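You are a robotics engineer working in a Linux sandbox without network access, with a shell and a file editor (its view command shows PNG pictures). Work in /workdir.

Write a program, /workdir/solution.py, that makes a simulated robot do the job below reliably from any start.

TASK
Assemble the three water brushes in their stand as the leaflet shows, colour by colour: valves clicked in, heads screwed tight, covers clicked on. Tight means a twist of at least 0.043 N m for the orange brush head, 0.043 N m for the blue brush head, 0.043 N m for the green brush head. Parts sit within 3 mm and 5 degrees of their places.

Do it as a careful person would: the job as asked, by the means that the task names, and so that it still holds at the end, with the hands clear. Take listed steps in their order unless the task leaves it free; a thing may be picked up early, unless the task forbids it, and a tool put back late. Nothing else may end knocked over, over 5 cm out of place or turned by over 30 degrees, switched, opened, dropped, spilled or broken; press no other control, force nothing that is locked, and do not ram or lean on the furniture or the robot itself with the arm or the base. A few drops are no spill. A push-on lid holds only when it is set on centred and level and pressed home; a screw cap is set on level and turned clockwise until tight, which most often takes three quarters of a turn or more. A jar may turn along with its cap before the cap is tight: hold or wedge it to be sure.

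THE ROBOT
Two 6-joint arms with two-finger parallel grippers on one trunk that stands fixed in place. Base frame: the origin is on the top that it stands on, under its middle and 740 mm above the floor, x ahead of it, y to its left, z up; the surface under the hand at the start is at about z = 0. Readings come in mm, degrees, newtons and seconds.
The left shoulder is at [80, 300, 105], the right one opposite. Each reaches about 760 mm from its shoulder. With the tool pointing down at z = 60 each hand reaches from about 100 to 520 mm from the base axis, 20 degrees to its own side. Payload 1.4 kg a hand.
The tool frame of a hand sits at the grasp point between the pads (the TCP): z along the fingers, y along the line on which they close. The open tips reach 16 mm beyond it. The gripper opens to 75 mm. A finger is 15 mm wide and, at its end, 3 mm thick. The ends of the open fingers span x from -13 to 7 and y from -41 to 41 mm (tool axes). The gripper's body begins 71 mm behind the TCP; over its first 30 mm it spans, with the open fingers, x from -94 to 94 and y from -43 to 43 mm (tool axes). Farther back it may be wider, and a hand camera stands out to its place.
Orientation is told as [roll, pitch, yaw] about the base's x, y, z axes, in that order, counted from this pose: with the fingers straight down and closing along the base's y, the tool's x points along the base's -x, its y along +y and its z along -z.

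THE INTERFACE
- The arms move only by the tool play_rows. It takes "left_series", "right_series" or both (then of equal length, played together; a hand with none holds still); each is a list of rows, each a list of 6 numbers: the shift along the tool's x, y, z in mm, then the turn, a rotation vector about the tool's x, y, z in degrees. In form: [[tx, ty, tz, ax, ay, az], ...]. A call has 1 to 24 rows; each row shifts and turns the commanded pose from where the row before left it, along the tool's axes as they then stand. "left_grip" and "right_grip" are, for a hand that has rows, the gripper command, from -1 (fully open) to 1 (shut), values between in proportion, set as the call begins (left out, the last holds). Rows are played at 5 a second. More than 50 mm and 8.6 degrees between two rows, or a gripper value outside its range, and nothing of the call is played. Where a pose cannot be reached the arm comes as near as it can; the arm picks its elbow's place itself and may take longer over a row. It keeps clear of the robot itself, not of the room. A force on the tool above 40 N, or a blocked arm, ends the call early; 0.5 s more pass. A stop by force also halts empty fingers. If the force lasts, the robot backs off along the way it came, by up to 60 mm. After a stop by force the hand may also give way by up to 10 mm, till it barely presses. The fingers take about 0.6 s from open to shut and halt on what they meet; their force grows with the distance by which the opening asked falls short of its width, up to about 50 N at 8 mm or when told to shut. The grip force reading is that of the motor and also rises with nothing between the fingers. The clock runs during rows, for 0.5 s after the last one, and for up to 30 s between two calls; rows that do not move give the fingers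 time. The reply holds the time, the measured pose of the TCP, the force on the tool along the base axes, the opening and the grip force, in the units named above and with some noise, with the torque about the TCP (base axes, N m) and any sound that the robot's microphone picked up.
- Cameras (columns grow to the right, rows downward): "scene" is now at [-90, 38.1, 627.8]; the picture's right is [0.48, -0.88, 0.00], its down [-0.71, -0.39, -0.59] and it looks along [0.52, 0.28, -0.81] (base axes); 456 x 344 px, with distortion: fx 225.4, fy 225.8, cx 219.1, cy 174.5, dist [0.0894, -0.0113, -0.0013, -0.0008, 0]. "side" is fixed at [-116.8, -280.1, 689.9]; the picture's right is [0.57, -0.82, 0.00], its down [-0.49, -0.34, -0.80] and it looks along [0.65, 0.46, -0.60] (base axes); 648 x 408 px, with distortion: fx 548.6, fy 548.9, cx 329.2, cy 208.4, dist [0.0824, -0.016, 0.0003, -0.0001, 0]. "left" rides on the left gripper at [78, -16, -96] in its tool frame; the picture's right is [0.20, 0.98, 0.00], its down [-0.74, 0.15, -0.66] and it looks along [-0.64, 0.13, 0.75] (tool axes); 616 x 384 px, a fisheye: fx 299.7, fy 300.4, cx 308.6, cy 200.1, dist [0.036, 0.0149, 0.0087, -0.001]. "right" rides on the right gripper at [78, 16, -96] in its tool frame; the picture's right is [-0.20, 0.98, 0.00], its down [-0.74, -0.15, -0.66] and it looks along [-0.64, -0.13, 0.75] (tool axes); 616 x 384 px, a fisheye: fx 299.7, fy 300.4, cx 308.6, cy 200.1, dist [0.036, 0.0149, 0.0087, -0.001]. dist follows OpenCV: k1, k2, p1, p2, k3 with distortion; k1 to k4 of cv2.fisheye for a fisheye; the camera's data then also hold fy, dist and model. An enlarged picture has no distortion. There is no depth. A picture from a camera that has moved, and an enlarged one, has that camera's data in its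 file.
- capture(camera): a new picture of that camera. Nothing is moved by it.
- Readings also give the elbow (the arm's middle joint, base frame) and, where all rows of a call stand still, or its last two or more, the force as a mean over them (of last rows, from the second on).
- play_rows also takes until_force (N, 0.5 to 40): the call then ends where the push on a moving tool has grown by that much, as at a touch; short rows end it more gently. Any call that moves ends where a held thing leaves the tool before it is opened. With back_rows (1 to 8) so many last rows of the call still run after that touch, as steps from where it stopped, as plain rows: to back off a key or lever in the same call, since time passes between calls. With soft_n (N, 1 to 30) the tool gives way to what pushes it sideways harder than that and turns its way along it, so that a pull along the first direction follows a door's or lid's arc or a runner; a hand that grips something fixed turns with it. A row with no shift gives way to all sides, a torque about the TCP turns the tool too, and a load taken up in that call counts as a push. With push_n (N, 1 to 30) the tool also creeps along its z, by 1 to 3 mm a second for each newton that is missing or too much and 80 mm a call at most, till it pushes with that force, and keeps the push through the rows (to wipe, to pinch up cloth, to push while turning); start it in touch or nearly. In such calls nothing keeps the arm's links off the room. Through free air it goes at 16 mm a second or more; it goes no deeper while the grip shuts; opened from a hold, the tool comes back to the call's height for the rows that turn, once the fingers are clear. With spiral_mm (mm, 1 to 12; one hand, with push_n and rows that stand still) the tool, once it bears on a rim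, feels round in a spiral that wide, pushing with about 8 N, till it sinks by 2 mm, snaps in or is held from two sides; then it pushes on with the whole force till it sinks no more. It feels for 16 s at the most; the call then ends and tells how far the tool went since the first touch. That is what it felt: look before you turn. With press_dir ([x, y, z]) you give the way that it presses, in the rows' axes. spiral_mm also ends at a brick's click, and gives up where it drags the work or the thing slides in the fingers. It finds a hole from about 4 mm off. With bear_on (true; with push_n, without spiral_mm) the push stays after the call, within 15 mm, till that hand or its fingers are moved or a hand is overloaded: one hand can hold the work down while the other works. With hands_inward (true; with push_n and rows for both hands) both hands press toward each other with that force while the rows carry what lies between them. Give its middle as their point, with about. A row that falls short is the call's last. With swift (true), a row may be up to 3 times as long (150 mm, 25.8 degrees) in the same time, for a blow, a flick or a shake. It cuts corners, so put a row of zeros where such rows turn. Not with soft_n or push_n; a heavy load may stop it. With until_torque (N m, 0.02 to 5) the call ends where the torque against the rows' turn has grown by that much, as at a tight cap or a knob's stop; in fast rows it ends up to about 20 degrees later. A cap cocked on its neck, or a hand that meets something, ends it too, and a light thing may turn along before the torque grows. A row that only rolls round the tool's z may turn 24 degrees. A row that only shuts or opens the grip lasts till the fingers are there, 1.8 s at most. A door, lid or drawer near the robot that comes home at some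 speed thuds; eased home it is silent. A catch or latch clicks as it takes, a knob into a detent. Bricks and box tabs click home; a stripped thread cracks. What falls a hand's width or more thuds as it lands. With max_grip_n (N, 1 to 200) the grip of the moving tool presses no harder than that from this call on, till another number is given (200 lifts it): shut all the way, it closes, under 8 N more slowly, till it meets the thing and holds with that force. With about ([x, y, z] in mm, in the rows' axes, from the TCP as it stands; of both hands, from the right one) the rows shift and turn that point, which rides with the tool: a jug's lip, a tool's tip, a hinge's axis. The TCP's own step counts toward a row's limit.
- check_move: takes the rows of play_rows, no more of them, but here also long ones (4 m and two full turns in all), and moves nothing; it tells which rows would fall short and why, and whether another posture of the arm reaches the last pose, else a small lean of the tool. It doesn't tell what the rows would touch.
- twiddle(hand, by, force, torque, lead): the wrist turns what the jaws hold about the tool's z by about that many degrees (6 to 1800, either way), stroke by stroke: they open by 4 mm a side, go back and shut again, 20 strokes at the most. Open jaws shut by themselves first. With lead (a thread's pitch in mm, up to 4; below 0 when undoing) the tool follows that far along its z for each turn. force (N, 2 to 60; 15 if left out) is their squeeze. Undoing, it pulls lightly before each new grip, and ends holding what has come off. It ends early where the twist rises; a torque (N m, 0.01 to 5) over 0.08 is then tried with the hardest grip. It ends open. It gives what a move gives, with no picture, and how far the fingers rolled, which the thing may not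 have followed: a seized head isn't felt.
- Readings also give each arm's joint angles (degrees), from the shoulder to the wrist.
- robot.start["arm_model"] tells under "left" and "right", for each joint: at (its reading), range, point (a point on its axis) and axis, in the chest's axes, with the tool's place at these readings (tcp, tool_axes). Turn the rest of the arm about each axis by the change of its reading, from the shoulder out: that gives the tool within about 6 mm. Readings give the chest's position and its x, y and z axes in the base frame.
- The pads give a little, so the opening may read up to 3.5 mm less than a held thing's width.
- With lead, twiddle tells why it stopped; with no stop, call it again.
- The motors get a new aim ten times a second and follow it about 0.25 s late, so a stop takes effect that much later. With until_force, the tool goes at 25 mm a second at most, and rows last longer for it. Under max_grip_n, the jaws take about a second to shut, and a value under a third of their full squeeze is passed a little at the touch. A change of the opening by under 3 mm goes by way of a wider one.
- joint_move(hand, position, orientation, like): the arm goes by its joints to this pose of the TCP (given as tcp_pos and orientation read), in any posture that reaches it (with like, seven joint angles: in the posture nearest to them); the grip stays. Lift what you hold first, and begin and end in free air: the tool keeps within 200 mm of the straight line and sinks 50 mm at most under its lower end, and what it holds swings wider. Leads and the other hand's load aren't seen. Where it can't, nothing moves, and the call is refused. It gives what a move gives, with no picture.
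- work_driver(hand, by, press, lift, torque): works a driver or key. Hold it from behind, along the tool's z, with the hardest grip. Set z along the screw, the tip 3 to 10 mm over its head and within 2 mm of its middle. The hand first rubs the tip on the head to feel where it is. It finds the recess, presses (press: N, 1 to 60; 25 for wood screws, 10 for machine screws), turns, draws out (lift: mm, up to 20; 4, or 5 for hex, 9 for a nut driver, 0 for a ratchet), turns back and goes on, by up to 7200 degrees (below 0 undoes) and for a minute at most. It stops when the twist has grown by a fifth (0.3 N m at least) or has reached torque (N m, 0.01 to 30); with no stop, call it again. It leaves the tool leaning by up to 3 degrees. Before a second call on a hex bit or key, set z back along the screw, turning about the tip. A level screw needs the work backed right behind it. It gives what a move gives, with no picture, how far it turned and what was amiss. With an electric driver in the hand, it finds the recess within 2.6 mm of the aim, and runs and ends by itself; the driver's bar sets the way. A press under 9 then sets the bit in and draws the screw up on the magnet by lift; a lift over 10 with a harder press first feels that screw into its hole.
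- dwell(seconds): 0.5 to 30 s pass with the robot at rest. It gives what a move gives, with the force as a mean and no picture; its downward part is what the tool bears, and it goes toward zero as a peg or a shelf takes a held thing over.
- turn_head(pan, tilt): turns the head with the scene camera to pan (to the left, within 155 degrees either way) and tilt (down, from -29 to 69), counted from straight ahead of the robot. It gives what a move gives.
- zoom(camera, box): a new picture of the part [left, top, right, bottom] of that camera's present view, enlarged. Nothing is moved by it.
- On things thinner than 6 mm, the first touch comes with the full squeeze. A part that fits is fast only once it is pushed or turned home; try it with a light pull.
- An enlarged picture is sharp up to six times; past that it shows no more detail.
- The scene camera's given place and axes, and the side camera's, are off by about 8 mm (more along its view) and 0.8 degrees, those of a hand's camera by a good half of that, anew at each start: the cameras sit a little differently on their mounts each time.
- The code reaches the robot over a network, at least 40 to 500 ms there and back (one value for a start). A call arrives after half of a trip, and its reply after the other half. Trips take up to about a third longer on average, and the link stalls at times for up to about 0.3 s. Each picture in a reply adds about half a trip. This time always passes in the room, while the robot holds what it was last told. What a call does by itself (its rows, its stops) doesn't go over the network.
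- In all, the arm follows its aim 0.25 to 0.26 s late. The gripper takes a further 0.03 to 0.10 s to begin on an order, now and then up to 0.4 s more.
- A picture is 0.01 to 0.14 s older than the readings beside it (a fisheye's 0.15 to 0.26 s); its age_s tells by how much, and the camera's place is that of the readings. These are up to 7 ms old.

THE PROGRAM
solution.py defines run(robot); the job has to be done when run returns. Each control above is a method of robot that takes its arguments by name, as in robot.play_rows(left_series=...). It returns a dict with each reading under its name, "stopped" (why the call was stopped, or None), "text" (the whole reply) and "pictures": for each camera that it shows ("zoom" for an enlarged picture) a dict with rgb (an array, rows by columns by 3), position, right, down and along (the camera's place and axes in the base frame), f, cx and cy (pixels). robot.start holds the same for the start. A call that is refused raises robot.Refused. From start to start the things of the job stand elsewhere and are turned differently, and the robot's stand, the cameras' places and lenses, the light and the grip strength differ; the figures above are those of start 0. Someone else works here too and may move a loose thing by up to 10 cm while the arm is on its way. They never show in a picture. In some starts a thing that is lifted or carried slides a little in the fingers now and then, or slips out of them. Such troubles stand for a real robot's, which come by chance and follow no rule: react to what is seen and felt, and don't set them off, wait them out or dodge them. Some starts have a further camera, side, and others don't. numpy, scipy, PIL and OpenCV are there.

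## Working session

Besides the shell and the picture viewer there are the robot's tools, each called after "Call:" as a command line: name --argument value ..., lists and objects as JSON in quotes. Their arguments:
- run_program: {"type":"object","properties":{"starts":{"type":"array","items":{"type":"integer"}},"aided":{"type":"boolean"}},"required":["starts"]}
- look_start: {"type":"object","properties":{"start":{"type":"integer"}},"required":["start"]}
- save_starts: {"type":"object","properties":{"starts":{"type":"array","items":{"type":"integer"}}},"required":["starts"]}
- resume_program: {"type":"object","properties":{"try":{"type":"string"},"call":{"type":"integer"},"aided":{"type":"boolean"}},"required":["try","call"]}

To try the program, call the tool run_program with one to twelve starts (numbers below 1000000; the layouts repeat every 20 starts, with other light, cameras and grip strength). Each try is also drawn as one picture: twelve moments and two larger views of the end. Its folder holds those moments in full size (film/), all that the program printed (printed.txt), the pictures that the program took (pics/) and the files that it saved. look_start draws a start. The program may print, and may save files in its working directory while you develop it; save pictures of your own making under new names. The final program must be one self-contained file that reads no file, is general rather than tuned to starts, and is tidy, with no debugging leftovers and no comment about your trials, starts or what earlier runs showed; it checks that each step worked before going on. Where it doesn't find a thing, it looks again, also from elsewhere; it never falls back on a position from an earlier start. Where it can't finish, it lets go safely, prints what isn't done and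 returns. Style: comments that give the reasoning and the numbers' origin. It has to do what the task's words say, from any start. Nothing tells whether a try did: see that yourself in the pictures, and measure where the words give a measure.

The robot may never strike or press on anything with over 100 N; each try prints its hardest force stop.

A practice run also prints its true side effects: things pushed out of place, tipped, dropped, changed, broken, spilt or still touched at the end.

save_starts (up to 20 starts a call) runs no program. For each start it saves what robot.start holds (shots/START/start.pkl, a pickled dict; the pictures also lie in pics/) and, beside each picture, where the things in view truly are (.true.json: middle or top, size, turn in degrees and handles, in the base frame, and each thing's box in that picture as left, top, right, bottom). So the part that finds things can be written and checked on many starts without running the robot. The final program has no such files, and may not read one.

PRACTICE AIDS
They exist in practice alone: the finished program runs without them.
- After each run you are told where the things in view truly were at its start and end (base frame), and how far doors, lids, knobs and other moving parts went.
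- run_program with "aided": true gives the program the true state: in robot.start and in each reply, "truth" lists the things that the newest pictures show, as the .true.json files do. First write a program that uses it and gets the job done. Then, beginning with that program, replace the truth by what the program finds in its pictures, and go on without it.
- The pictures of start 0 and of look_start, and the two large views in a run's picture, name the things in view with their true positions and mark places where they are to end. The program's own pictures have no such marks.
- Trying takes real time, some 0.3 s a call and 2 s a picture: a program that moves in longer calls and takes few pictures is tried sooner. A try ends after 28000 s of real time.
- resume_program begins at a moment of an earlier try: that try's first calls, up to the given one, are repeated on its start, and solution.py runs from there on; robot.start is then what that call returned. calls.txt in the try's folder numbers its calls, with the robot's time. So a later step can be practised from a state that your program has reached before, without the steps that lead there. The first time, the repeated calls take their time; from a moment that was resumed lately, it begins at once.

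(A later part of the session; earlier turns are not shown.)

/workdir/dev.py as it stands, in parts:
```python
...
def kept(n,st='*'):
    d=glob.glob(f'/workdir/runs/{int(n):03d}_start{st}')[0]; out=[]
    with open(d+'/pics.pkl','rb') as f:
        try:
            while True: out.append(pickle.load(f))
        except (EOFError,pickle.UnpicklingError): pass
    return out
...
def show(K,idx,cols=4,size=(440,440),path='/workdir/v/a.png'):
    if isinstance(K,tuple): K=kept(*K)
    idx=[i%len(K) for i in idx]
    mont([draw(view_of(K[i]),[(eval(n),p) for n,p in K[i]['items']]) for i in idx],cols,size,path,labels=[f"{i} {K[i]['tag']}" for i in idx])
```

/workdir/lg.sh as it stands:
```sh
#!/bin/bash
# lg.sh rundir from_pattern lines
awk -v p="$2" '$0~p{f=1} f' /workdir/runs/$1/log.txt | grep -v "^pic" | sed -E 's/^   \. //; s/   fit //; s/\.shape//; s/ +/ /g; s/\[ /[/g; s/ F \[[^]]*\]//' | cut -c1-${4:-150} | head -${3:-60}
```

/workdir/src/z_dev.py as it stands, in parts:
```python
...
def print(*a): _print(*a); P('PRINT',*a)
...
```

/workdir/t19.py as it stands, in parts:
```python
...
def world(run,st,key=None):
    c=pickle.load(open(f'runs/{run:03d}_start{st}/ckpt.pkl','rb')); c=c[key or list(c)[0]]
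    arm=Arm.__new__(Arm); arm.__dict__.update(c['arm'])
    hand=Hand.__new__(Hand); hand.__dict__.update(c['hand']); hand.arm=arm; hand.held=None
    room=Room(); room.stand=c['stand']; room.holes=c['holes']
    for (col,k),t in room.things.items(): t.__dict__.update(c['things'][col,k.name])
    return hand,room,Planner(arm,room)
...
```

```bash
cd /workdir; ls runs/051_start0 runs/051_start0/film; for s in 0 1 2 3 5 7; do echo == $s; grep -E "CHECKPOINT|END" runs/051_start$s/log.txt | awk '{printf "%s:%s ", $2, $5}'; echo; grep -oE "heard[^|]*" runs/051_start$s/log.txt | sort | uniq -c; done; tail -1 runs/051_start0/log.txt
```

```text
runs/051_start0:
calls.txt
ckpt.pkl
film
film.png
log.txt
pics
pics.pkl
printed.txt
solution.py

runs/051_start0/film:
00_0s.png
01_51s.png
02_109s.png
03_168s.png
04_286s.png
05_404s.png
06_628s.png
07_869s.png
08_1072s.png
09_1256s.png
10_1548s.png
11_1776s.png
== 0
orange_barrel:126.7 blue_barrel:215.3 green_barrel:296.4 orange_valve:452.4 blue_valve:524.0 green_valve:587.0 orange_head:647.5 blue_head:890.9 green_head:1165.1 orange_cover:1533.5 blue_cover:1628.9 green_cover:1698.1 calls:[151] 
      6 heard: snap
== 1
orange_barrel:137.6 blue_barrel:218.3 green_barrel:293.1 orange_valve:366.0 blue_valve:448.4 green_valve:523.2 orange_head:591.6 blue_head:872.0 green_head:1261.5 orange_cover:1549.7 blue_cover:1627.0 green_cover:1702.6 calls:[141] 
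      6 heard: snap
== 2
orange_barrel:133.2 blue_barrel:214.2 green_barrel:302.1 orange_valve:409.0 blue_valve:488.7 green_valve:556.5 orange_head:641.8 blue_head:906.6 green_head:1269.8 orange_cover:1527.6 blue_cover:1599.9 green_cover:1666.3 calls:[157] 
      6 heard: snap
== 3
orange_barrel:130.6 blue_barrel:206.5 green_barrel:281.5 orange_valve:368.5 blue_valve:439.2 green_valve:510.8 orange_head:570.5 blue_head:822.5 green_head:1076.0 orange_cover:1345.2 blue_cover:1422.4 green_cover:1491.8 calls:[140] 
      6 heard: snap
== 5
orange_barrel:132.8 blue_barrel:212.7 green_barrel:294.2 orange_valve:373.8 blue_valve:451.4 green_valve:525.8 orange_head:582.6 blue_head:852.4 green_head:1202.2 orange_cover:1522.4 blue_cover:1927.3 green_cover:2034.6 calls:[180] 
      6 heard: snap
== 7
orange_barrel:116.9 blue_barrel:197.5 green_barrel:303.0 orange_valve:426.2 blue_valve:503.8 green_valve:573.9 orange_head:678.0 blue_head:1164.8 green_head:1459.9 orange_cover:1757.8 blue_cover:1837.8 green_cover:1931.3 calls:[148] 
      6 heard: snap
END calls 681 pics [151] cpu 92 real 2065
```

View /workdir/runs/051_start0/film.png

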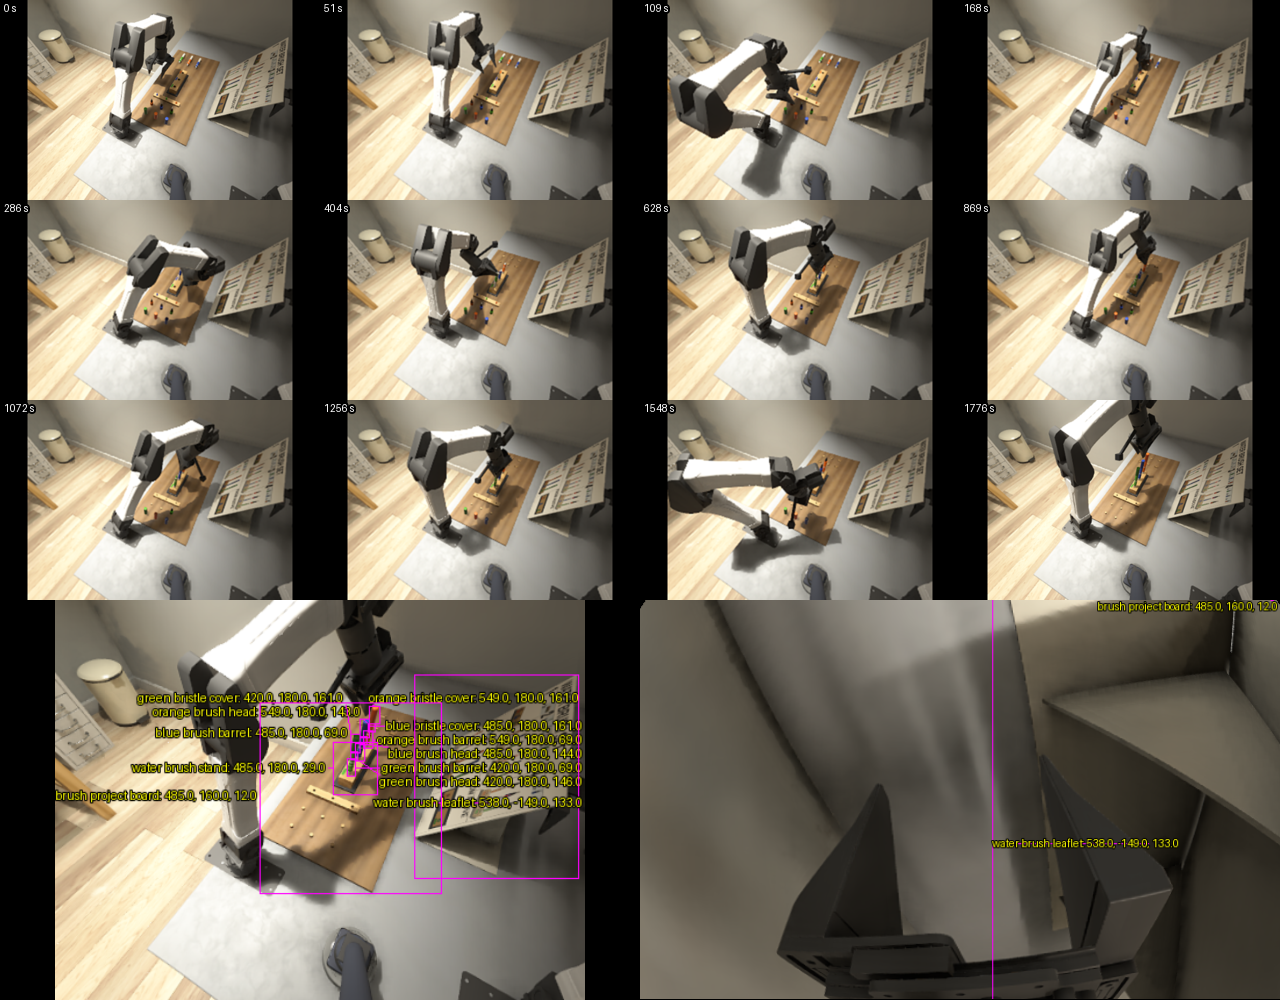

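```bash
cd /workdir; for s in 0 1 2 3 5 7; do echo == $s; awk '/CHECKPOINT orange_head/{f=1} /CHECKPOINT orange_cover/{f=0} f' runs/051_start$s/log.txt | grep -E "CHECKPOINT|<< turning|<< above_home|torque|PRINT" | sed -E 's/<< above_home //; s/<< turning/T/; s/CHECKPOINT ([a-z_]+).*/\n\1/; s/.*stopped in row ([0-9]+).*torque.*/STOP@\1/' | tr '\n' ' ' | sed 's/  / \n/g' ; echo; done; grep -m2 torque runs/051_start0/log.txt | cut -c1-400
```

```text
== 0
 orange_head T [ 50. 
 
46.17 -73.83] 4.3 3.62 3.05 2.41 1.79 1.3 0.52 -0.02 -0.07 STOP@2 
blue_head T [ 55. 
 
54.22 -85.78] 3.97 3.56 2.76 2.08 1.36 0.6 0.01 0.09 STOP@2 
green_head PRINT green head: there is no clear way for the arm T [ 70. 
 
56.47 -93.53] 4.02 3.42 2.59 1.89 0.8 0.07 -0.27 -0.24 STOP@2 
== 1
 orange_head T [ 55. 
 
45.23 -74.77] 4.12 3.62 2.93 2.23 1.69 1.15 0.27 -0.05 -0.04 STOP@2 
blue_head T [ 45. 
 
58.05 -91.95] 4.16 3.6 2.85 2.31 1.62 0.45 0.66 0.28 STOP@3 
green_head T [ 70. 
 
60.17 -99.83] 3.91 3.55 2.65 1.84 0.92 0.3 -0.11 0.11 STOP@3 
== 2
 orange_head T [ 50. 
 
45.52 -74.48] 4.4 3.78 3.23 2.4 1.79 1.28 0.67 -0.04 -0.04 STOP@2 
blue_head T [ 55. 
 
53.47 -86.53] 4.1 3.78 2.91 2.17 1.45 0.84 0.19 0.02 0.06 STOP@3 
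green_head PRINT green head: there is no clear way for the arm T [ 70. 
 
55.82 -94.18] 3.94 3.46 2.77 1.93 1.27 0.46 -0.1 0.05 STOP@2 
== 3
 orange_head T [ 50. 
 
45.86 -74.14] 4.14 3.63 3.13 2.27 1.69 1.41 0.56 0.2 -0.06 STOP@2 
blue_head T [ 55. 
 
53.87 -86.13] 3.98 3.8 2.76 2.12 1.41 0.64 -0.09 -0.14 STOP@2 
green_head PRINT green head: there is no clear way for the arm T [ 70. 
 
56.13 -93.87] 4.14 3.36 2.67 1.96 1.12 -0.05 -0.3 -0.35 STOP@3 
== 5
 orange_head T [ 50. 
 
46.29 -73.71] 4.2 3.6 3.01 2.34 1.82 1.29 0.59 0.03 -0.14 STOP@2 
blue_head T [ 55. 
 
54.33 -85.67] 4.1 3.66 2.99 2.11 1.33 0.36 0.11 0.03 STOP@3 
green_head PRINT green head: there is no clear way for the arm T [ 65. 
 
56.63 -93.37] 4.13 3.44 2.46 1.84 1.12 -0.02 -0.06 -0.21 STOP@3 
== 7
 orange_head T [ 55. 
 
46.42 -73.58] 4.29 PRINT orange head: the arm stopped (out of reach) T [ 50. 
 
46.47 -73.53] 4.24 3.8 PRINT orange head: the fingers stand at 0 mm, not on it T [ 50. 
 46.6 -73.4] 3.85 2.71 PRINT orange head: the fingers stand at 0 mm, not on it T [ 50. 
 
46.75 -73.25] 2.84 1.95 1.59 1.48 0.87 PRINT orange head: the arm stopped (stopped in row 1 (left hand): the held thing left the tool; the commanded pose is now the measured one) T [ 55. 
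 47.4 -72.6] 1.09 0.6 -0.15 -0.09 STOP@2 
blue_head T [ 60. 
 
54.84 -85.16] 4.03 3.73 2.87 2.06 1.55 0.52 -0.03 -0.03 STOP@2 
green_head PRINT green head: there is no clear way for the arm T [ 70. 
 
61.66 -98.34] 3.77 3.42 2.68 1.81 1.0 0.03 -0.14 0.06 STOP@2 
   . 345 885.9 stopped in row 2 (left hand): the torque grew by the amount asked; the commanded pose is now the measured one [539.7 178.7 143.8] lead [-35.  41. -90.] F [-3.4, 2.5, -2.0] g 15.6 stopped in row 2 (left hand): the torque grew by the amount asked; the commanded pose is now the measured one
   . 448 1160.1 stopped in row 2 (left hand): the torque grew by the amount asked; the commanded pose is now the measured one [472.3 177.4 136.8] lead [-14.  43. -58.] F [0.2, 0.6, 0.4] g 15.2 stopped in row 2 (left hand): the torque grew by the amount asked; the commanded pose is now the measured one
```

```bash
cd /workdir && ./lg.sh 051_start7 "CHECKPOINT orange_head" 135 170
```

```text
CHECKPOINT orange_head 242 t 678.0 cpu 48 real 801
>> pick orange head
>> picking orange head 
<< picking [-43.8 60. 0. 0. ]
243 680.6 [405.8 183.8 164. ] lead [-0. -0. -0.] g 30.8 
244 684.6 [252.2 256.5 100.5] lead [1. -1. 0.] g 30.8 
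loose HEADS['orange'] 0.96 at [261.1 250.3 4.8] axis [0.01 -0.01 1. ] moved [2.8 -1. -0.5]
>> picking orange head
<< picking [6.12 60. 0. 0. ]
246 686.8 [252.2 256.5 100.5] lead [1. -1. 0.] g 30.8 
247 692.9 [252.8 249.1 102.3] lead [1. 0. -2.] g 30.8 
loose HEADS['orange'] 0.94 at [260.7 251.7 5.5] axis [0. -0. 1.] moved [-0.4 1.4 0.7]
249 698.7 [254.1 250.6 41.4] lead [-1. -0. -1.] g 30.8 
loose HEADS['orange'] 0.93 at [259.6 252.2 6.6] axis [0.01 -0. 1. ] moved [-1.1 0.5 1.2]
251 703.1 [251.9 250.9 31.3] lead [0. 0. -1.] g 30.8 
252 707.2 [253.8 252.2 30.5] lead [-1. -1. -1.] g 30.8 
253 711.3 [250.9 251.1 29.1] lead [1. 0. -0.] g 30.8 
254 715.4 [253. 250.9 31. ] lead [0. 1. -2.] g 30.8 
loose HEADS['orange'] 0.93 at [259.1 252.3 6.9] axis [0.01 -0. 1. ] moved [-0.4 0.1 0.3]
256 717.6 [253.2 250.9 30.9] lead [0. 1. -1.] g 15.4 
257 719.8 [253.3 250.9 67.3] lead [0. 0. 2.] g 15.4 
held HEADS['orange'] 0.97 at [259.5 252.1 43.3] axis [0.01 -0. 1. ] moved [0.7 0.4 0.3]
 hold [6. 0.4 23.9] ang -30.2 
>> set_on orange head
259 726.3 [465.1 194.7 178.7] lead [1. 0. -1.] g 15.4 
260 729.0 [534.3 187.4 172.7] lead [1. -1. -0.] g 15.4 
>> miss 
held HEADS['orange'] 0.88 at [540.6 185.4 148.6] axis [-0.04 0.01 1. ] moved [0.5 -0.2 -0.1]
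 hold [5.6 0.5 24.2] ang -28.1 
base BARREL 0.96 at [543.3 185.7 13.5] axis [-0.01 0. 1. ] moved [2.6 1.5 -0.3]
<< miss [-2.19 -0.4 19.12]
262 733.8 [538.9 189.9 154.3] lead [-2. -2. 2.] g 15.4 
263 737.9 [534.9 187.6 154.8] lead [0. -1. 4.] g 15.4 
>> miss 1.5
held HEADS['orange'] 0.92 at [539.7 185.7 130.4] axis [0.04 -0.01 1. ] moved [-0.3 0.1 0.1]
 hold [5.8 0.4 24. ] ang -30.2 
base BARREL 0.90 at [542.3 183.5 13.8] axis [-0. -0. 1.] moved [-0.5 -2.3 0.3]
<< miss [-2.46 2.35 0.56]
265 742.8 [535.5 186.1 156.6] lead [-0. -2. 3.] g 15.4 
>> miss 1.5
held HEADS['orange'] 0.89 at [541. 184.4 132.6] axis [0.01 -0.01 1. ] moved [-0.1 0.2 -0.1]
 hold [6. 0.5 24. ] ang -30.7 
base BARREL 0.91 at [542.3 183.7 13.8] axis [-0. -0. 1.] moved [0.1 0.4 -0. ]
<< miss [-0.95 0.87 2.8 ]
267 747.5 [534.3 186.1 138.1] lead [-6. -0. -5.] g 15.4 
 foot 69.3
268 749.6 [533.6 186.3 136.8] lead [-8. 1. -13.] g 15.4 
 foot 68.2
>> screw orange head
269 751.9 [534.3 185.9 138.1] lead [1. -2. 3.] g 15.4 
270 753.5 [535.3 186. 137.8] lead [-0. -2. 3.] g 30.2 
271 755.2 [535.3 186.1 166.6] lead [-0. -2. -2.] g 30.2 
>> turning orange head 20.0
<< turning [55. 46.42 -73.58]
272 757.1 [535.3 186.1 166.6] lead [-0. -2. -2.] g 30.2 
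273 763.3 [530.7 177.8 223.7] lead [-1. -1. -1.] g 30.2 
274 765.4 [537.5 176. 202.4] lead [-0. -1. -0.] g 30.2 
>> above_home orange head
base BARREL 0.98 at [544.2 183.6 16.1] axis [-0. -0. 1.] moved [2.2 0. 2.2]
above_home HEADS['orange'] 0.94 at [544.4 183.8 116.3] axis [-0.01 -0.01 1. ] moved [0.2 0.3 4.3]
<< above_home 4.29
276 771.4 [542.2 176.4 156.5] lead [-4. -1. -14.] g 30.2 
277 775.1 [541.7 178.3 155.3] lead [-7. -2. -25.] g 30.2 
278 776.6 [553.1 173.7 162.8] lead [-19. 2. -33.] g 30.5 left hand out of reach, approached as far as the arm can: row 3 (row 3: joint 4 at its end (1 is at the shoulder)
PRINT orange head: the arm stopped (out of reach)
>> recover orange head 
279 777.8 [553. 173.3 159.1] lead [0. 0. 4.] g 30.5 
280 779.1 [552.9 173.3 159. ] lead [0. 0. 4.] g 30.5 
281 781.8 [551.7 172.2 175.6] lead [-4. 3. 19.] g 30.2 
>> screw orange head
>> turning orange head 20.0
<< turning [50. 46.47 -73.53]
282 783.6 [551.6 172.2 175.4] lead [-4. 3. 19.] g 30.2 
283 785.6 [539.1 172.3 189.1] lead [-1. 4. 19.] g 30.2 
>> above_home orange head
base BARREL 0.88 at [542.9 184.2 16.5] axis [0.03 -0.04 1. ] moved [-1.2 0.7 0.4]
above_home HEADS['orange'] 0.92 at [546.2 180.9 116.6] axis [0.03 -0.04 1. ] moved [0.4 0.1 4.2]
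<< above_home 4.24
285 791.8 [516.4 177.1 117.2] lead [23. -4. 23.] g 30.2 
286 796.3 [526.5 173.6 123.5] lead [21. -3. 25.] g 30.2 
287 800.4 [526.8 173.3 123.9] lead [21. -3. 24.] g 30.2 
288 804.5 [526. 173.5 123.3] lead [22. -3. 25.] g 30.2 
289 806.0 [527.9 172.9 126.7] lead [20. -2. 21.] g 13.7 
290 808.1 [525.6 171.2 120.6] lead [7. -4. -9.] g 13.7 
291 812.9 [532.4 196.6 121.1] lead [8. 1. -10.] g 13.7 
292 815.0 [534. 195.5 123.8] lead [18. -8. 24.] g 13.7 
293 816.5 [533.2 193.8 124.4] lead [18. -7. 24.] g 30.8 
294 821.1 [527. 174.2 129.4] lead [21. -4. 19.] g 30.8 
>> above_home orange head
base BARREL 0.83 at [542.2 185.7 14.1] axis [-0. -0. 1.] moved [-3.9 5.2 -2.2]
above_home HEADS['orange'] 0.90 at [541.8 185.3 113.9] axis [0.01 0. 1. ] moved [0. -0. 3.8]
<< above_home 3.8
296 826.0 [522.9 178. 122.6] lead [21. -3. 23.] g 30.8 
297 830.1 [521.8 179. 122.7] lead [22. -3. 23.] g 30.8 
298 834.2 [521.6 178.7 122.7] lead [22. -4. 23.] g 30.8 
299 838.3 [522. 178.2 123.7] lead [22. -3. 22.] g 30.8 
300 839.8 [523.1 173.3 124.2] lead [21. 2. 21.] g 0.0 
PRINT orange head: the fingers stand at 0 mm, not on it
>> recover orange head 
301 841.1 [508.9 174.4 110.7] lead [23. -4. 23.] g 0.0 
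302 842.6 [508.9 174.5 110.7] lead [23. -4. 23.] g 30.0 
303 845.1 [499.8 173.6 159.2] lead [18. -2. 16.] g 30.0 
>> screw orange head
>> turning orange head 20.0
<< turning [50. 46.6 -73.4]
304 847.0 [499.8 173.5 159.2] lead [18. -2. 16.] g 30.0 
305 849.8 [529.4 176.8 195. ] lead [14. -2. 18.] g 30.0 
>> above_home orange head
base BARREL 0.97 at [543.4 186.9 14.2] axis [-0.01 -0.01 1. ] moved [1.6 1.6 0.1]
above_home HEADS['orange'] 0.94 at [542.9 186.3 114.1] axis [0. -0. 1.] moved [0.1 0.1 3.9]
<< above_home 3.85
307 856.0 [523.2 178.5 122.1] lead [21. -3. 24.] g 30.0 
308 860.1 [522.5 179. 122.7] lead [22. -3. 23.] g 30.0 
309 864.2 [522.3 179.4 122.5] lead [22. -3. 23.] g 30.0 
310 868.3 [523.2 178.8 123.2] lead [21. -2. 23.] g 30.0 
311 869.8 [526.8 175.9 123.2] lead [18. 1. 22.] g 14.6 
312 871.9 [525.3 174.8 119.8] lead [4. -2. -10.] g 14.6 
313 876.6 [531.6 198.5 119.1] lead [5. 5. -10.] g 14.6 
314 878.7 [533.9 197.7 123.5] lead [15. -4. 22.] g 14.6 
315 880.2 [531.7 197.9 125.1] lead [17. -5. 20.] g 30.5 
316 884.9 [523.8 179.2 126.9] lead [21. -3. 19.] g 30.5 
>> above_home orange head
base BARREL 0.96 at [542.3 185.6 14.6] axis [-0.01 0.01 1. ] moved [-0.5 -0.6 0.4]
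above_home HEADS['orange'] 0.94 at [541.6 186.9 113.3] axis [0. 0.03 1. ] moved [0.2 0.3 2.7]
<< above_home 2.71
318 889.9 [521.3 179.9 121. ] lead [22. -3. 24.] g 30.5 
319 894.0 [521.5 179.2 121. ] lead [22. -2. 24.] g 30.5 
320 898.1 [520.5 179.8 121.6] lead [23. -2. 23.] g 30.5 
321 902.2 [520.6 179.5 121.2] lead [23. -2. 24.] g 30.5 
322 903.7 [525.3 175.7 121.6] lead [18. 2. 23.] g 0.0 
PRINT orange head: the fingers stand at 0 mm, not on it
>> recover orange head 
323 905.0 [510.9 179. 108.2] lead [23. -5. 23.] g 0.0 
324 906.5 [511.3 178.9 108.2] lead [23. -5. 23.] g 30.0 
325 909.0 [501.2 177.2 156.5] lead [19. -0. 17.] g 30.0 
```

```bash
cd /workdir && grep -E "^   \. (27[2-9]|28[0-3]) " runs/051_start7/log.txt | cut -c1-520; sed -n '274,283p' runs/051_start7/calls.txt | cut -c1-200; awk '/CHECKPOINT orange_head/{f=1} f' runs/051_start7/log.txt | grep "^pic" | head -12; cat dev.py; grep -n "out of reach" runs/*/log.txt | cut -c1-60 | head -20
```

```text
   . 272 757.1  [535.3 186.1 166.6] lead [-0. -2. -2.] F [-1.4, 0.1, -1.0] g 30.2 
   . 273 763.3  [530.7 177.8 223.7] lead [-1. -1. -1.] F [5.0, -0.7, 2.4] g 30.2 
   . 274 765.4  [537.5 176.  202.4] lead [-0. -1. -0.] F [2.1, 0.3, 1.4] g 30.2 
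   . 276 771.4  [542.2 176.4 156.5] lead [ -4.  -1. -14.] F [0.2, -1.4, 4.2] g 30.2 
   . 277 775.1  [541.7 178.3 155.3] lead [ -7.  -2. -25.] F [0.9, 0.2, 7.9] g 30.2 
   . 278 776.6  [553.1 173.7 162.8] lead [-19.   2. -33.] F [-7.4, 2.5, -1.5] g 30.5 left hand out of reach, approached as far as the arm can: row 3 (row 3: joint 4 at its end (1 is at the shoulder); short by 4.0 mm and 0.0 degrees)
   . 279 777.8  [553.  173.3 159.1] lead [0. 0. 4.] F [-1.9, -0.2, 3.1] g 30.5 
   . 280 779.1  [552.9 173.3 159. ] lead [0. 0. 4.] F [-2.6, 0.3, 2.7] g 30.5 
   . 281 781.8  [551.7 172.2 175.6] lead [-4.  3. 19.] F [2.0, -1.3, -0.4] g 30.2 
   . 282 783.6  [551.6 172.2 175.4] lead [-4.  3. 19.] F [1.0, 0.1, -0.3] g 30.2 
   . 283 785.6  [539.1 172.3 189.1] lead [-1.  4. 19.] F [2.5, -0.4, 0.0] g 30.2 
274 765.4 s play_rows
275 765.8 s zoom
276 771.4 s play_rows
277 775.1 s play_rows
278 776.6 s play_rows
279 777.8 s play_rows
280 779.1 s play_rows
281 781.8 s play_rows
282 783.6 s play_rows
283 785.6 s play_rows
pic 69 loose
pic 70 loose
pic 71 loose
pic 72 loose
pic 73 pick
pic 74 miss
pic 75 miss
pic 76 miss
pic 77 above_home
pic 78 above_home
pic 79 above_home
pic 80 above_home
"offline helpers"
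import glob,pickle,numpy as np,cv2
np.set_printoptions(precision=2,suppress=True,linewidth=200)
for f in sorted(glob.glob('/workdir/src/[a-y]_*.py')): exec(compile(open(f).read(),f,'exec'))
from kin import load
from mont import mont,rundir
def oldview(c,arm): return View(c,arm,np.array(c['r']['left_joint angles'])[JOINTS],c['r']['left_opening'])
def draw(v,items,scale=1,hidden=None,mask=False):
    im=np.ascontiguousarray(v.rgb[:,:,::-1])
    if mask: im=im.copy(); im[cv2.morphologyEx(v.hand,cv2.MORPH_GRADIENT,np.ones((3,3)))>0]=(255,255,0)
    im=cv2.resize(im,None,fx=scale,fy=scale,interpolation=cv2.INTER_CUBIC)
    for k,(sh,pose) in enumerate(items):
        P,T,ok=sh.outline(pose,v.eye); ok=ok&v.shows(P)
        if hidden: ok&=~hidden(P,v.eye)
        for u in v.project(P[ok]): cv2.circle(im,tuple(np.round(((u+.5)*scale-.5)*16).astype(int)),14,[(255,0,255),(0,255,255),(0,0,255)][k%3],-1,cv2.LINE_AA,4)
    return np.ascontiguousarray(im[::-1,::-1])
def kept(n,st='*'):
    d=glob.glob(f'/workdir/runs/{int(n):03d}_start{st}')[0]; out=[]
    with open(d+'/pics.pkl','rb') as f:
        try:
            while True: out.append(pickle.load(f))
        except (EOFError,pickle.UnpicklingError): pass
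    return out
def view_of(d):
    pic=dict(rgb=cv2.imdecode(d['jpg'],1),f=d['focal'][0],fy=d['focal'][1],cx=d['centre'][0],cy=d['centre'][1])
    if d['fisheye'] is not None: pic.update(model='fisheye',dist=d['fisheye'])
    return View(pic,d['pose'],d['tool'],d['opening'])
def show(K,idx,cols=4,size=(440,440),path='/workdir/v/a.png'):
    if isinstance(K,tuple): K=kept(*K)
    idx=[i%len(K) for i in idx]
    mont([draw(view_of(K[i]),[(eval(n),p) for n,p in K[i]['items']]) for i in idx],cols,size,path,labels=[f"{i} {K[i]['tag']}" for i in idx])
runs/010_start9/log.txt:1:lin 1.1  [396.3, 296.3, 148.0] [-0
runs/012_start1/log.txt:59:   . 132.7  [178.62 266.52  80.63
runs/012_start1/log.txt:80:   . 163.2  [642.87 179.31  79.95
runs/023_start1/log.txt:41:   . 87.6  [656.02 123.1   54.84]
runs/051_start5/log.txt:1148:   . 626 1629.2  [539.5 184.6 2
runs/051_start5/log.txt:1149:PRINT orange cover: the arm sto
runs/051_start7/log.txt:585:   . 278 776.6  [553.1 173.7 162
runs/051_start7/log.txt:586:PRINT orange head: the arm stopp
```

```bash
cd /workdir && grep -E "CHECKPOINT|base (BARREL|STAND)" runs/051_start7/log.txt | sed -E 's/ +/ /g' | cut -c1-110 | head -50
```

```text
CHECKPOINT orange_barrel 40 t 116.9 cpu 19 real 113
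 fit base STAND 1.00 at [474.9 184.1 46.6] axis [-0. 0. 1.] moved [-0.7 0.7 0.5]
 fit base STAND 1.00 at [474.6 182.2 46.9] axis [-0. -0. 1.] moved [-0.3 -1.8 0.3]
 fit base STAND 1.00 at [474.5 181.8 46.9] axis [-0. -0. 1.] moved [-0. -0.1 -0.1]
 fit base STAND 0.76 at [474.3 182.4 46.6] axis [-0. -0. 1.] moved [-0.2 0.8 -0.2]
CHECKPOINT blue_barrel 71 t 197.5 cpu 26 real 222
 fit base STAND 0.89 at [474.8 183.3 47.1] axis [ 0. -0. 1.] moved [0.5 1.2 0.4]
 fit base STAND 0.94 at [474.3 181.7 46.7] axis [ 0. -0. 1.] moved [-0.5 -1.6 -0.4]
 fit base STAND 0.95 at [474.3 181.7 46.5] axis [-0. -0. 1.] moved [-0. 0. -0.2]
 fit base STAND 1.00 at [474.2 182.2 47.4] axis [-0. -0. 1.] moved [-0.1 0.5 1. ]
CHECKPOINT green_barrel 107 t 303.0 cpu 32 real 344
 fit base STAND 0.94 at [474.9 183.9 46.4] axis [ 0. -0. 1.] moved [ 0.7 1.8 -1. ]
 fit base STAND 0.99 at [474.1 182. 46.7] axis [-0. -0. 1.] moved [-0.8 -2. 0.2]
 fit base STAND 1.00 at [474.2 181.8 46.6] axis [-0. -0. 1.] moved [ 0.1 -0.5 -0. ]
 fit base STAND 0.90 at [474. 181.9 46.9] axis [-0. 0. 1.] moved [-0.2 -0.2 0.3]
CHECKPOINT orange_valve 147 t 426.2 cpu 38 real 460
 fit base BARREL.shape 0.96 at [542.9 185.3 14.3] axis [-0.01 0. 1. ] moved [ 4. 2.1 -0.6]
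 fit base BARREL.shape 0.95 at [542.4 183.4 14.5] axis [-0.01 -0. 1. ] moved [ 0.2 -1.9 0.2]
 fit base BARREL.shape 0.96 at [542.2 183.4 14.5] axis [-0.01 -0. 1. ] moved [ 0.6 -0.1 0. ]
 fit base BARREL.shape 0.94 at [542.6 184.5 14.1] axis [-0.01 0. 1. ] moved [ 1. 1.1 -0.5]
CHECKPOINT blue_valve 177 t 503.8 cpu 41 real 562
 fit base BARREL.shape 0.95 at [476.2 182.9 14. ] axis [-0.01 -0. 1. ] moved [-0.3 -0.8 -0.1]
 fit base BARREL.shape 0.95 at [476. 183. 14.1] axis [-0.01 -0. 1. ] moved [0.3 0.2 0.1]
 fit base BARREL.shape 0.93 at [476.8 182.8 14. ] axis [-0.01 -0. 1. ] moved [ 1.3 -0.1 -0. ]
CHECKPOINT green_valve 205 t 573.9 cpu 44 real 652
 fit base BARREL.shape 0.93 at [411.7 183.1 14.1] axis [-0. 0. 1.] moved [0.9 1.3 0.1]
 fit base BARREL.shape 0.94 at [411.1 181.6 14. ] axis [-0.01 0. 1. ] moved [-0.2 -1.6 -0.1]
 fit base BARREL.shape 0.95 at [410.9 182.2 14.1] axis [-0. -0. 1.] moved [0.4 0.6 0.1]
 fit base BARREL.shape 0.95 at [411.7 182.1 13.8] axis [-0.01 0. 1. ] moved [ 1.3 0. -0.3]
CHECKPOINT orange_head 242 t 678.0 cpu 48 real 801
 fit base BARREL.shape 0.96 at [543.3 185.7 13.5] axis [-0.01 0. 1. ] moved [ 2.6 1.5 -0.3]
 fit base BARREL.shape 0.90 at [542.3 183.5 13.8] axis [-0. -0. 1.] moved [-0.5 -2.3 0.3]
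 fit base BARREL.shape 0.91 at [542.3 183.7 13.8] axis [-0. -0. 1.] moved [ 0.1 0.4 -0. ]
 fit base BARREL.shape 0.98 at [544.2 183.6 16.1] axis [-0. -0. 1.] moved [2.2 0. 2.2]
 fit base BARREL.shape 0.88 at [542.9 184.2 16.5] axis [ 0.03 -0.04 1. ] moved [-1.2 0.7 0.4]
 fit base BARREL.shape 0.83 at [542.2 185.7 14.1] axis [-0. -0. 1.] moved [-3.9 5.2 -2.2]
 fit base BARREL.shape 0.97 at [543.4 186.9 14.2] axis [-0.01 -0.01 1. ] moved [1.6 1.6 0.1]
 fit base BARREL.shape 0.96 at [542.3 185.6 14.6] axis [-0.01 0.01 1. ] moved [-0.5 -0.6 0.4]
 fit base BARREL.shape 0.97 at [543.1 189.3 14.9] axis [-0. -0. 1.] moved [1.8 2.6 0.4]
 fit base BARREL.shape 0.94 at [542.9 189.1 14.6] axis [-0.01 0.01 1. ] moved [-0.1 0.1 -0.3]
 fit base BARREL.shape 0.98 at [543. 189.8 14.8] axis [-0.01 0.01 1. ] moved [1. 0. 0.2]
 fit base BARREL.shape 0.98 at [542.4 190.8 14.7] axis [-0.01 0.01 1. ] moved [ 0.5 0.1 -0.1]
 fit base BARREL.shape 0.98 at [542.6 191.7 14.8] axis [-0.01 0.01 1. ] moved [0.9 0.3 0.1]
 fit base BARREL.shape 0.96 at [543.7 192.1 16.3] axis [ 0. -0. 1.] moved [ 1.9 -0.2 1.5]
 fit base BARREL.shape 0.93 at [542.6 191.4 14.7] axis [-0. -0.01 1. ] moved [-1.2 -0.6 -1.6]
 fit base BARREL.shape 0.99 at [542.3 190.3 14.9] axis [ 0. -0. 1.] moved [-0.1 -0.2 0.1]
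 fit base BARREL.shape 0.97 at [542.4 190.4 14.5] axis [ 0. -0. 1.] moved [-0.1 0.4 -0.4]
CHECKPOINT blue_head 416 t 1164.8 cpu 62 real 1438
 fit base BARREL.shape 0.94 at [477.8 188.4 13.6] axis [-0. 0. 1.] moved [ 0.4 -0.8 -0.8]
 fit base BARREL.shape 0.89 at [477. 186.4 14.6] axis [ 0. -0.02 1. ] moved [-0.6 -1.9 1. ]
```

```bash
cd /workdir && python - <<'E'
from dev import *
K=kept(51,7)
show(K,[77,78,79,80],4,(380,480))
for i in (77,78): print(i,K[i]['q'],K[i]['tool'][:3,3])
from t19 import world
hand,room,pl=world(51,7)
print(hand.arm.low,hand.arm.high,hand.arm.errors)
E
cat t19.py | head -30; for s in 0 1 2 3 5; do ./lg.sh 051_start$s "screw orange head" 18 120 | tail -10; done
```

```text
77 [ 20.94  42.32  30.51  81.1  120.42  59.49] [537.27 175.69 202.16]
78 [ 22.17  45.68  27.71  83.11 123.13  59.87] [538.71 171.82 188.76]
[-148.  -88.    2.  -88.    2. -118.] [173. 118. 175.  88. 178. 118.] [-0.   -0.32 -0.12  2.12  1.41  3.13  0.03  0.17 -2.88  1.67  2.85 -0.35  0.22 -0.32]
from dev import *
import types,sys
def world(run,st,key=None):
    c=pickle.load(open(f'runs/{run:03d}_start{st}/ckpt.pkl','rb')); c=c[key or list(c)[0]]
    arm=Arm.__new__(Arm); arm.__dict__.update(c['arm'])
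    hand=Hand.__new__(Hand); hand.__dict__.update(c['hand']); hand.arm=arm; hand.held=None
    room=Room(); room.stand=c['stand']; room.holes=c['holes']
    for (col,k),t in room.things.items(): t.__dict__.update(c['things'][col,k.name])
    return hand,room,Planner(arm,room)
if __name__=='__main__':
  for st in (3,9):
    hand,room,pl=world(47,st); arm=hand.arm
    t=room.things['orange',BARREL]
    t.pose=along(room.stand[:3,3]+[289,9,-27],[-1,0,0])
    print('start',st,t.pose[:3,3])
    for roll in (0,180):
      for askew in (0,):
        print('roll',roll,'askew',askew)
        for phi in (-40,-30,-20,-10,0,10,20,30,40):
            row=[]
            for pitch in range(36,100,6):
                pose=grasp(room,t,askew,pitch,roll)
                pose=t.pose@frame([0,0,0],turn([0,0,phi]))@inverse(t.pose)@pose
                q=arm.reach(pose,-30)
                if q is None: row.append('    -    '); continue
                placed=carried(pose,hand.balls(26))
                row.append('%4.0f/%4.0f'%(arm.slack(q),room.clearance(placed,[t],-50)))
            print('%4d'%phi,' '.join(row))
        print('    ',' '.join('%9d'%p for p in range(36,100,6)))
276 714.9 [541.7 172.4 208.4] lead [0. -1. -2.] g 30.4 
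>> above_home orange head
base BARREL 0.98 at [547.6 182. 16.1] axis [0. -0. 1.] moved [-0. 1.9 0.8]
above_home HEADS['orange'] 0.93 at [547.8 182.1 116.4] axis [-0. -0. 1.] moved [0.2 0.3 4.3]
<< above_home 4.3
278 720.7 [540.5 173.9 139.8] lead [1. -1. 3.] g 30.4 
279 722.0 [541.2 174.2 142.1] lead [-0. -1. 0.] g 15.6 
280 724.0 [539.6 173.3 136.8] lead [-14. -4. -31.] g 15.6 
281 728.5 [542.4 190.9 136.2] lead [-9. 10. -30.] g 15.6 
282 730.4 [543.3 189.4 138.9] lead [2. 1. 4.] g 15.6 
248 668.7 [532.2 167.9 209.8] lead [0. -1. -2.] g 30.3 
>> above_home orange head
base BARREL 0.99 at [538.2 174.6 20.2] axis [-0. 0. 1.] moved [2.2 0.2 2.5]
above_home HEADS['orange'] 0.91 at [538.4 175.1 120.3] axis [-0. -0. 1.] moved [0.3 0.4 4.1]
<< above_home 4.12
250 674.7 [533.3 170.4 144.1] lead [-0. -3. 3.] g 30.3 
251 678.8 [532.2 167. 142.8] lead [-0. -1. 4.] g 30.3 
252 682.9 [531.5 167.9 142.9] lead [0. -1. 4.] g 30.3 
253 684.5 [531.4 167.8 143.2] lead [0. -0. 4.] g 15.5 
254 686.5 [530.2 167. 140. ] lead [-11. -3. -28.] g 15.2 
292 729.5 [540.1 165.5 205.1] lead [1. -1. 1.] g 30.3 
>> above_home orange head
base BARREL 0.98 at [547.1 175.8 16.1] axis [-0. -0. 1.] moved [0.6 1.5 1.2]
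above_home HEADS['orange'] 0.94 at [547. 176. 116.5] axis [-0.01 -0.01 1. ] moved [0.2 0.3 4.4]
<< above_home 4.4
294 735.1 [539.3 167.2 139.5] lead [1. -1. 3.] g 30.3 
295 739.0 [539.5 168.1 139.3] lead [1. -0. 3.] g 30.3 
296 740.3 [540.2 168. 142.5] lead [0. -0. -0.] g 15.2 
297 742.2 [539.5 166.9 138.7] lead [-14. -3. -32.] g 15.2 
298 746.7 [541.2 186.8 138.4] lead [-8. 8. -32.] g 15.2 
252 645.0 [541.6 168.3 205.8] lead [-1. 0. -0.] g 30.5 
>> above_home orange head
base BARREL 0.99 at [546.4 179.2 16.4] axis [-0. -0. 1.] moved [0.2 1.6 1.7]
above_home HEADS['orange'] 0.88 at [546.7 179.4 116.6] axis [-0.01 -0.01 1. ] moved [0.3 0.4 4.1]
<< above_home 4.14
254 650.7 [538.4 170.7 139.2] lead [1. -0. 3.] g 30.5 
255 654.5 [540.1 170.7 138.6] lead [0. 1. 4.] g 30.5 
256 655.8 [540.5 171.5 138.8] lead [-0. -0. 4.] g 15.4 
257 657.8 [539.6 169.7 136.3] lead [-14. -2. -30.] g 15.4 
258 662.3 [542.6 188.8 135.5] lead [-10. 10. -29.] g 15.4 
272 673.3 [542.6 173.2 199.9] lead [0. -2. -4.] g 30.4 
>> above_home orange head
base BARREL 0.99 at [551.7 180.8 13.4] axis [-0. -0. 1.] moved [0.8 0.7 1.1]
above_home HEADS['orange'] 0.91 at [551.8 181.2 113.6] axis [-0.01 -0. 1. ] moved [0.3 0.4 4.2]
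<< above_home 4.2
274 678.5 [544.2 172.3 137.8] lead [0. -1. 2.] g 30.4 
275 679.8 [544.2 172.1 137.2] lead [0. -1. 2.] g 15.3 
276 681.6 [542.7 171.1 134.5] lead [-14. -3. -31.] g 15.3 
277 686.1 [545.7 191.3 134. ] lead [-9. 7. -30.] g 15.1 
278 688.0 [546.2 190. 136.4] lead [2. -2. 3.] g 15.1 
```

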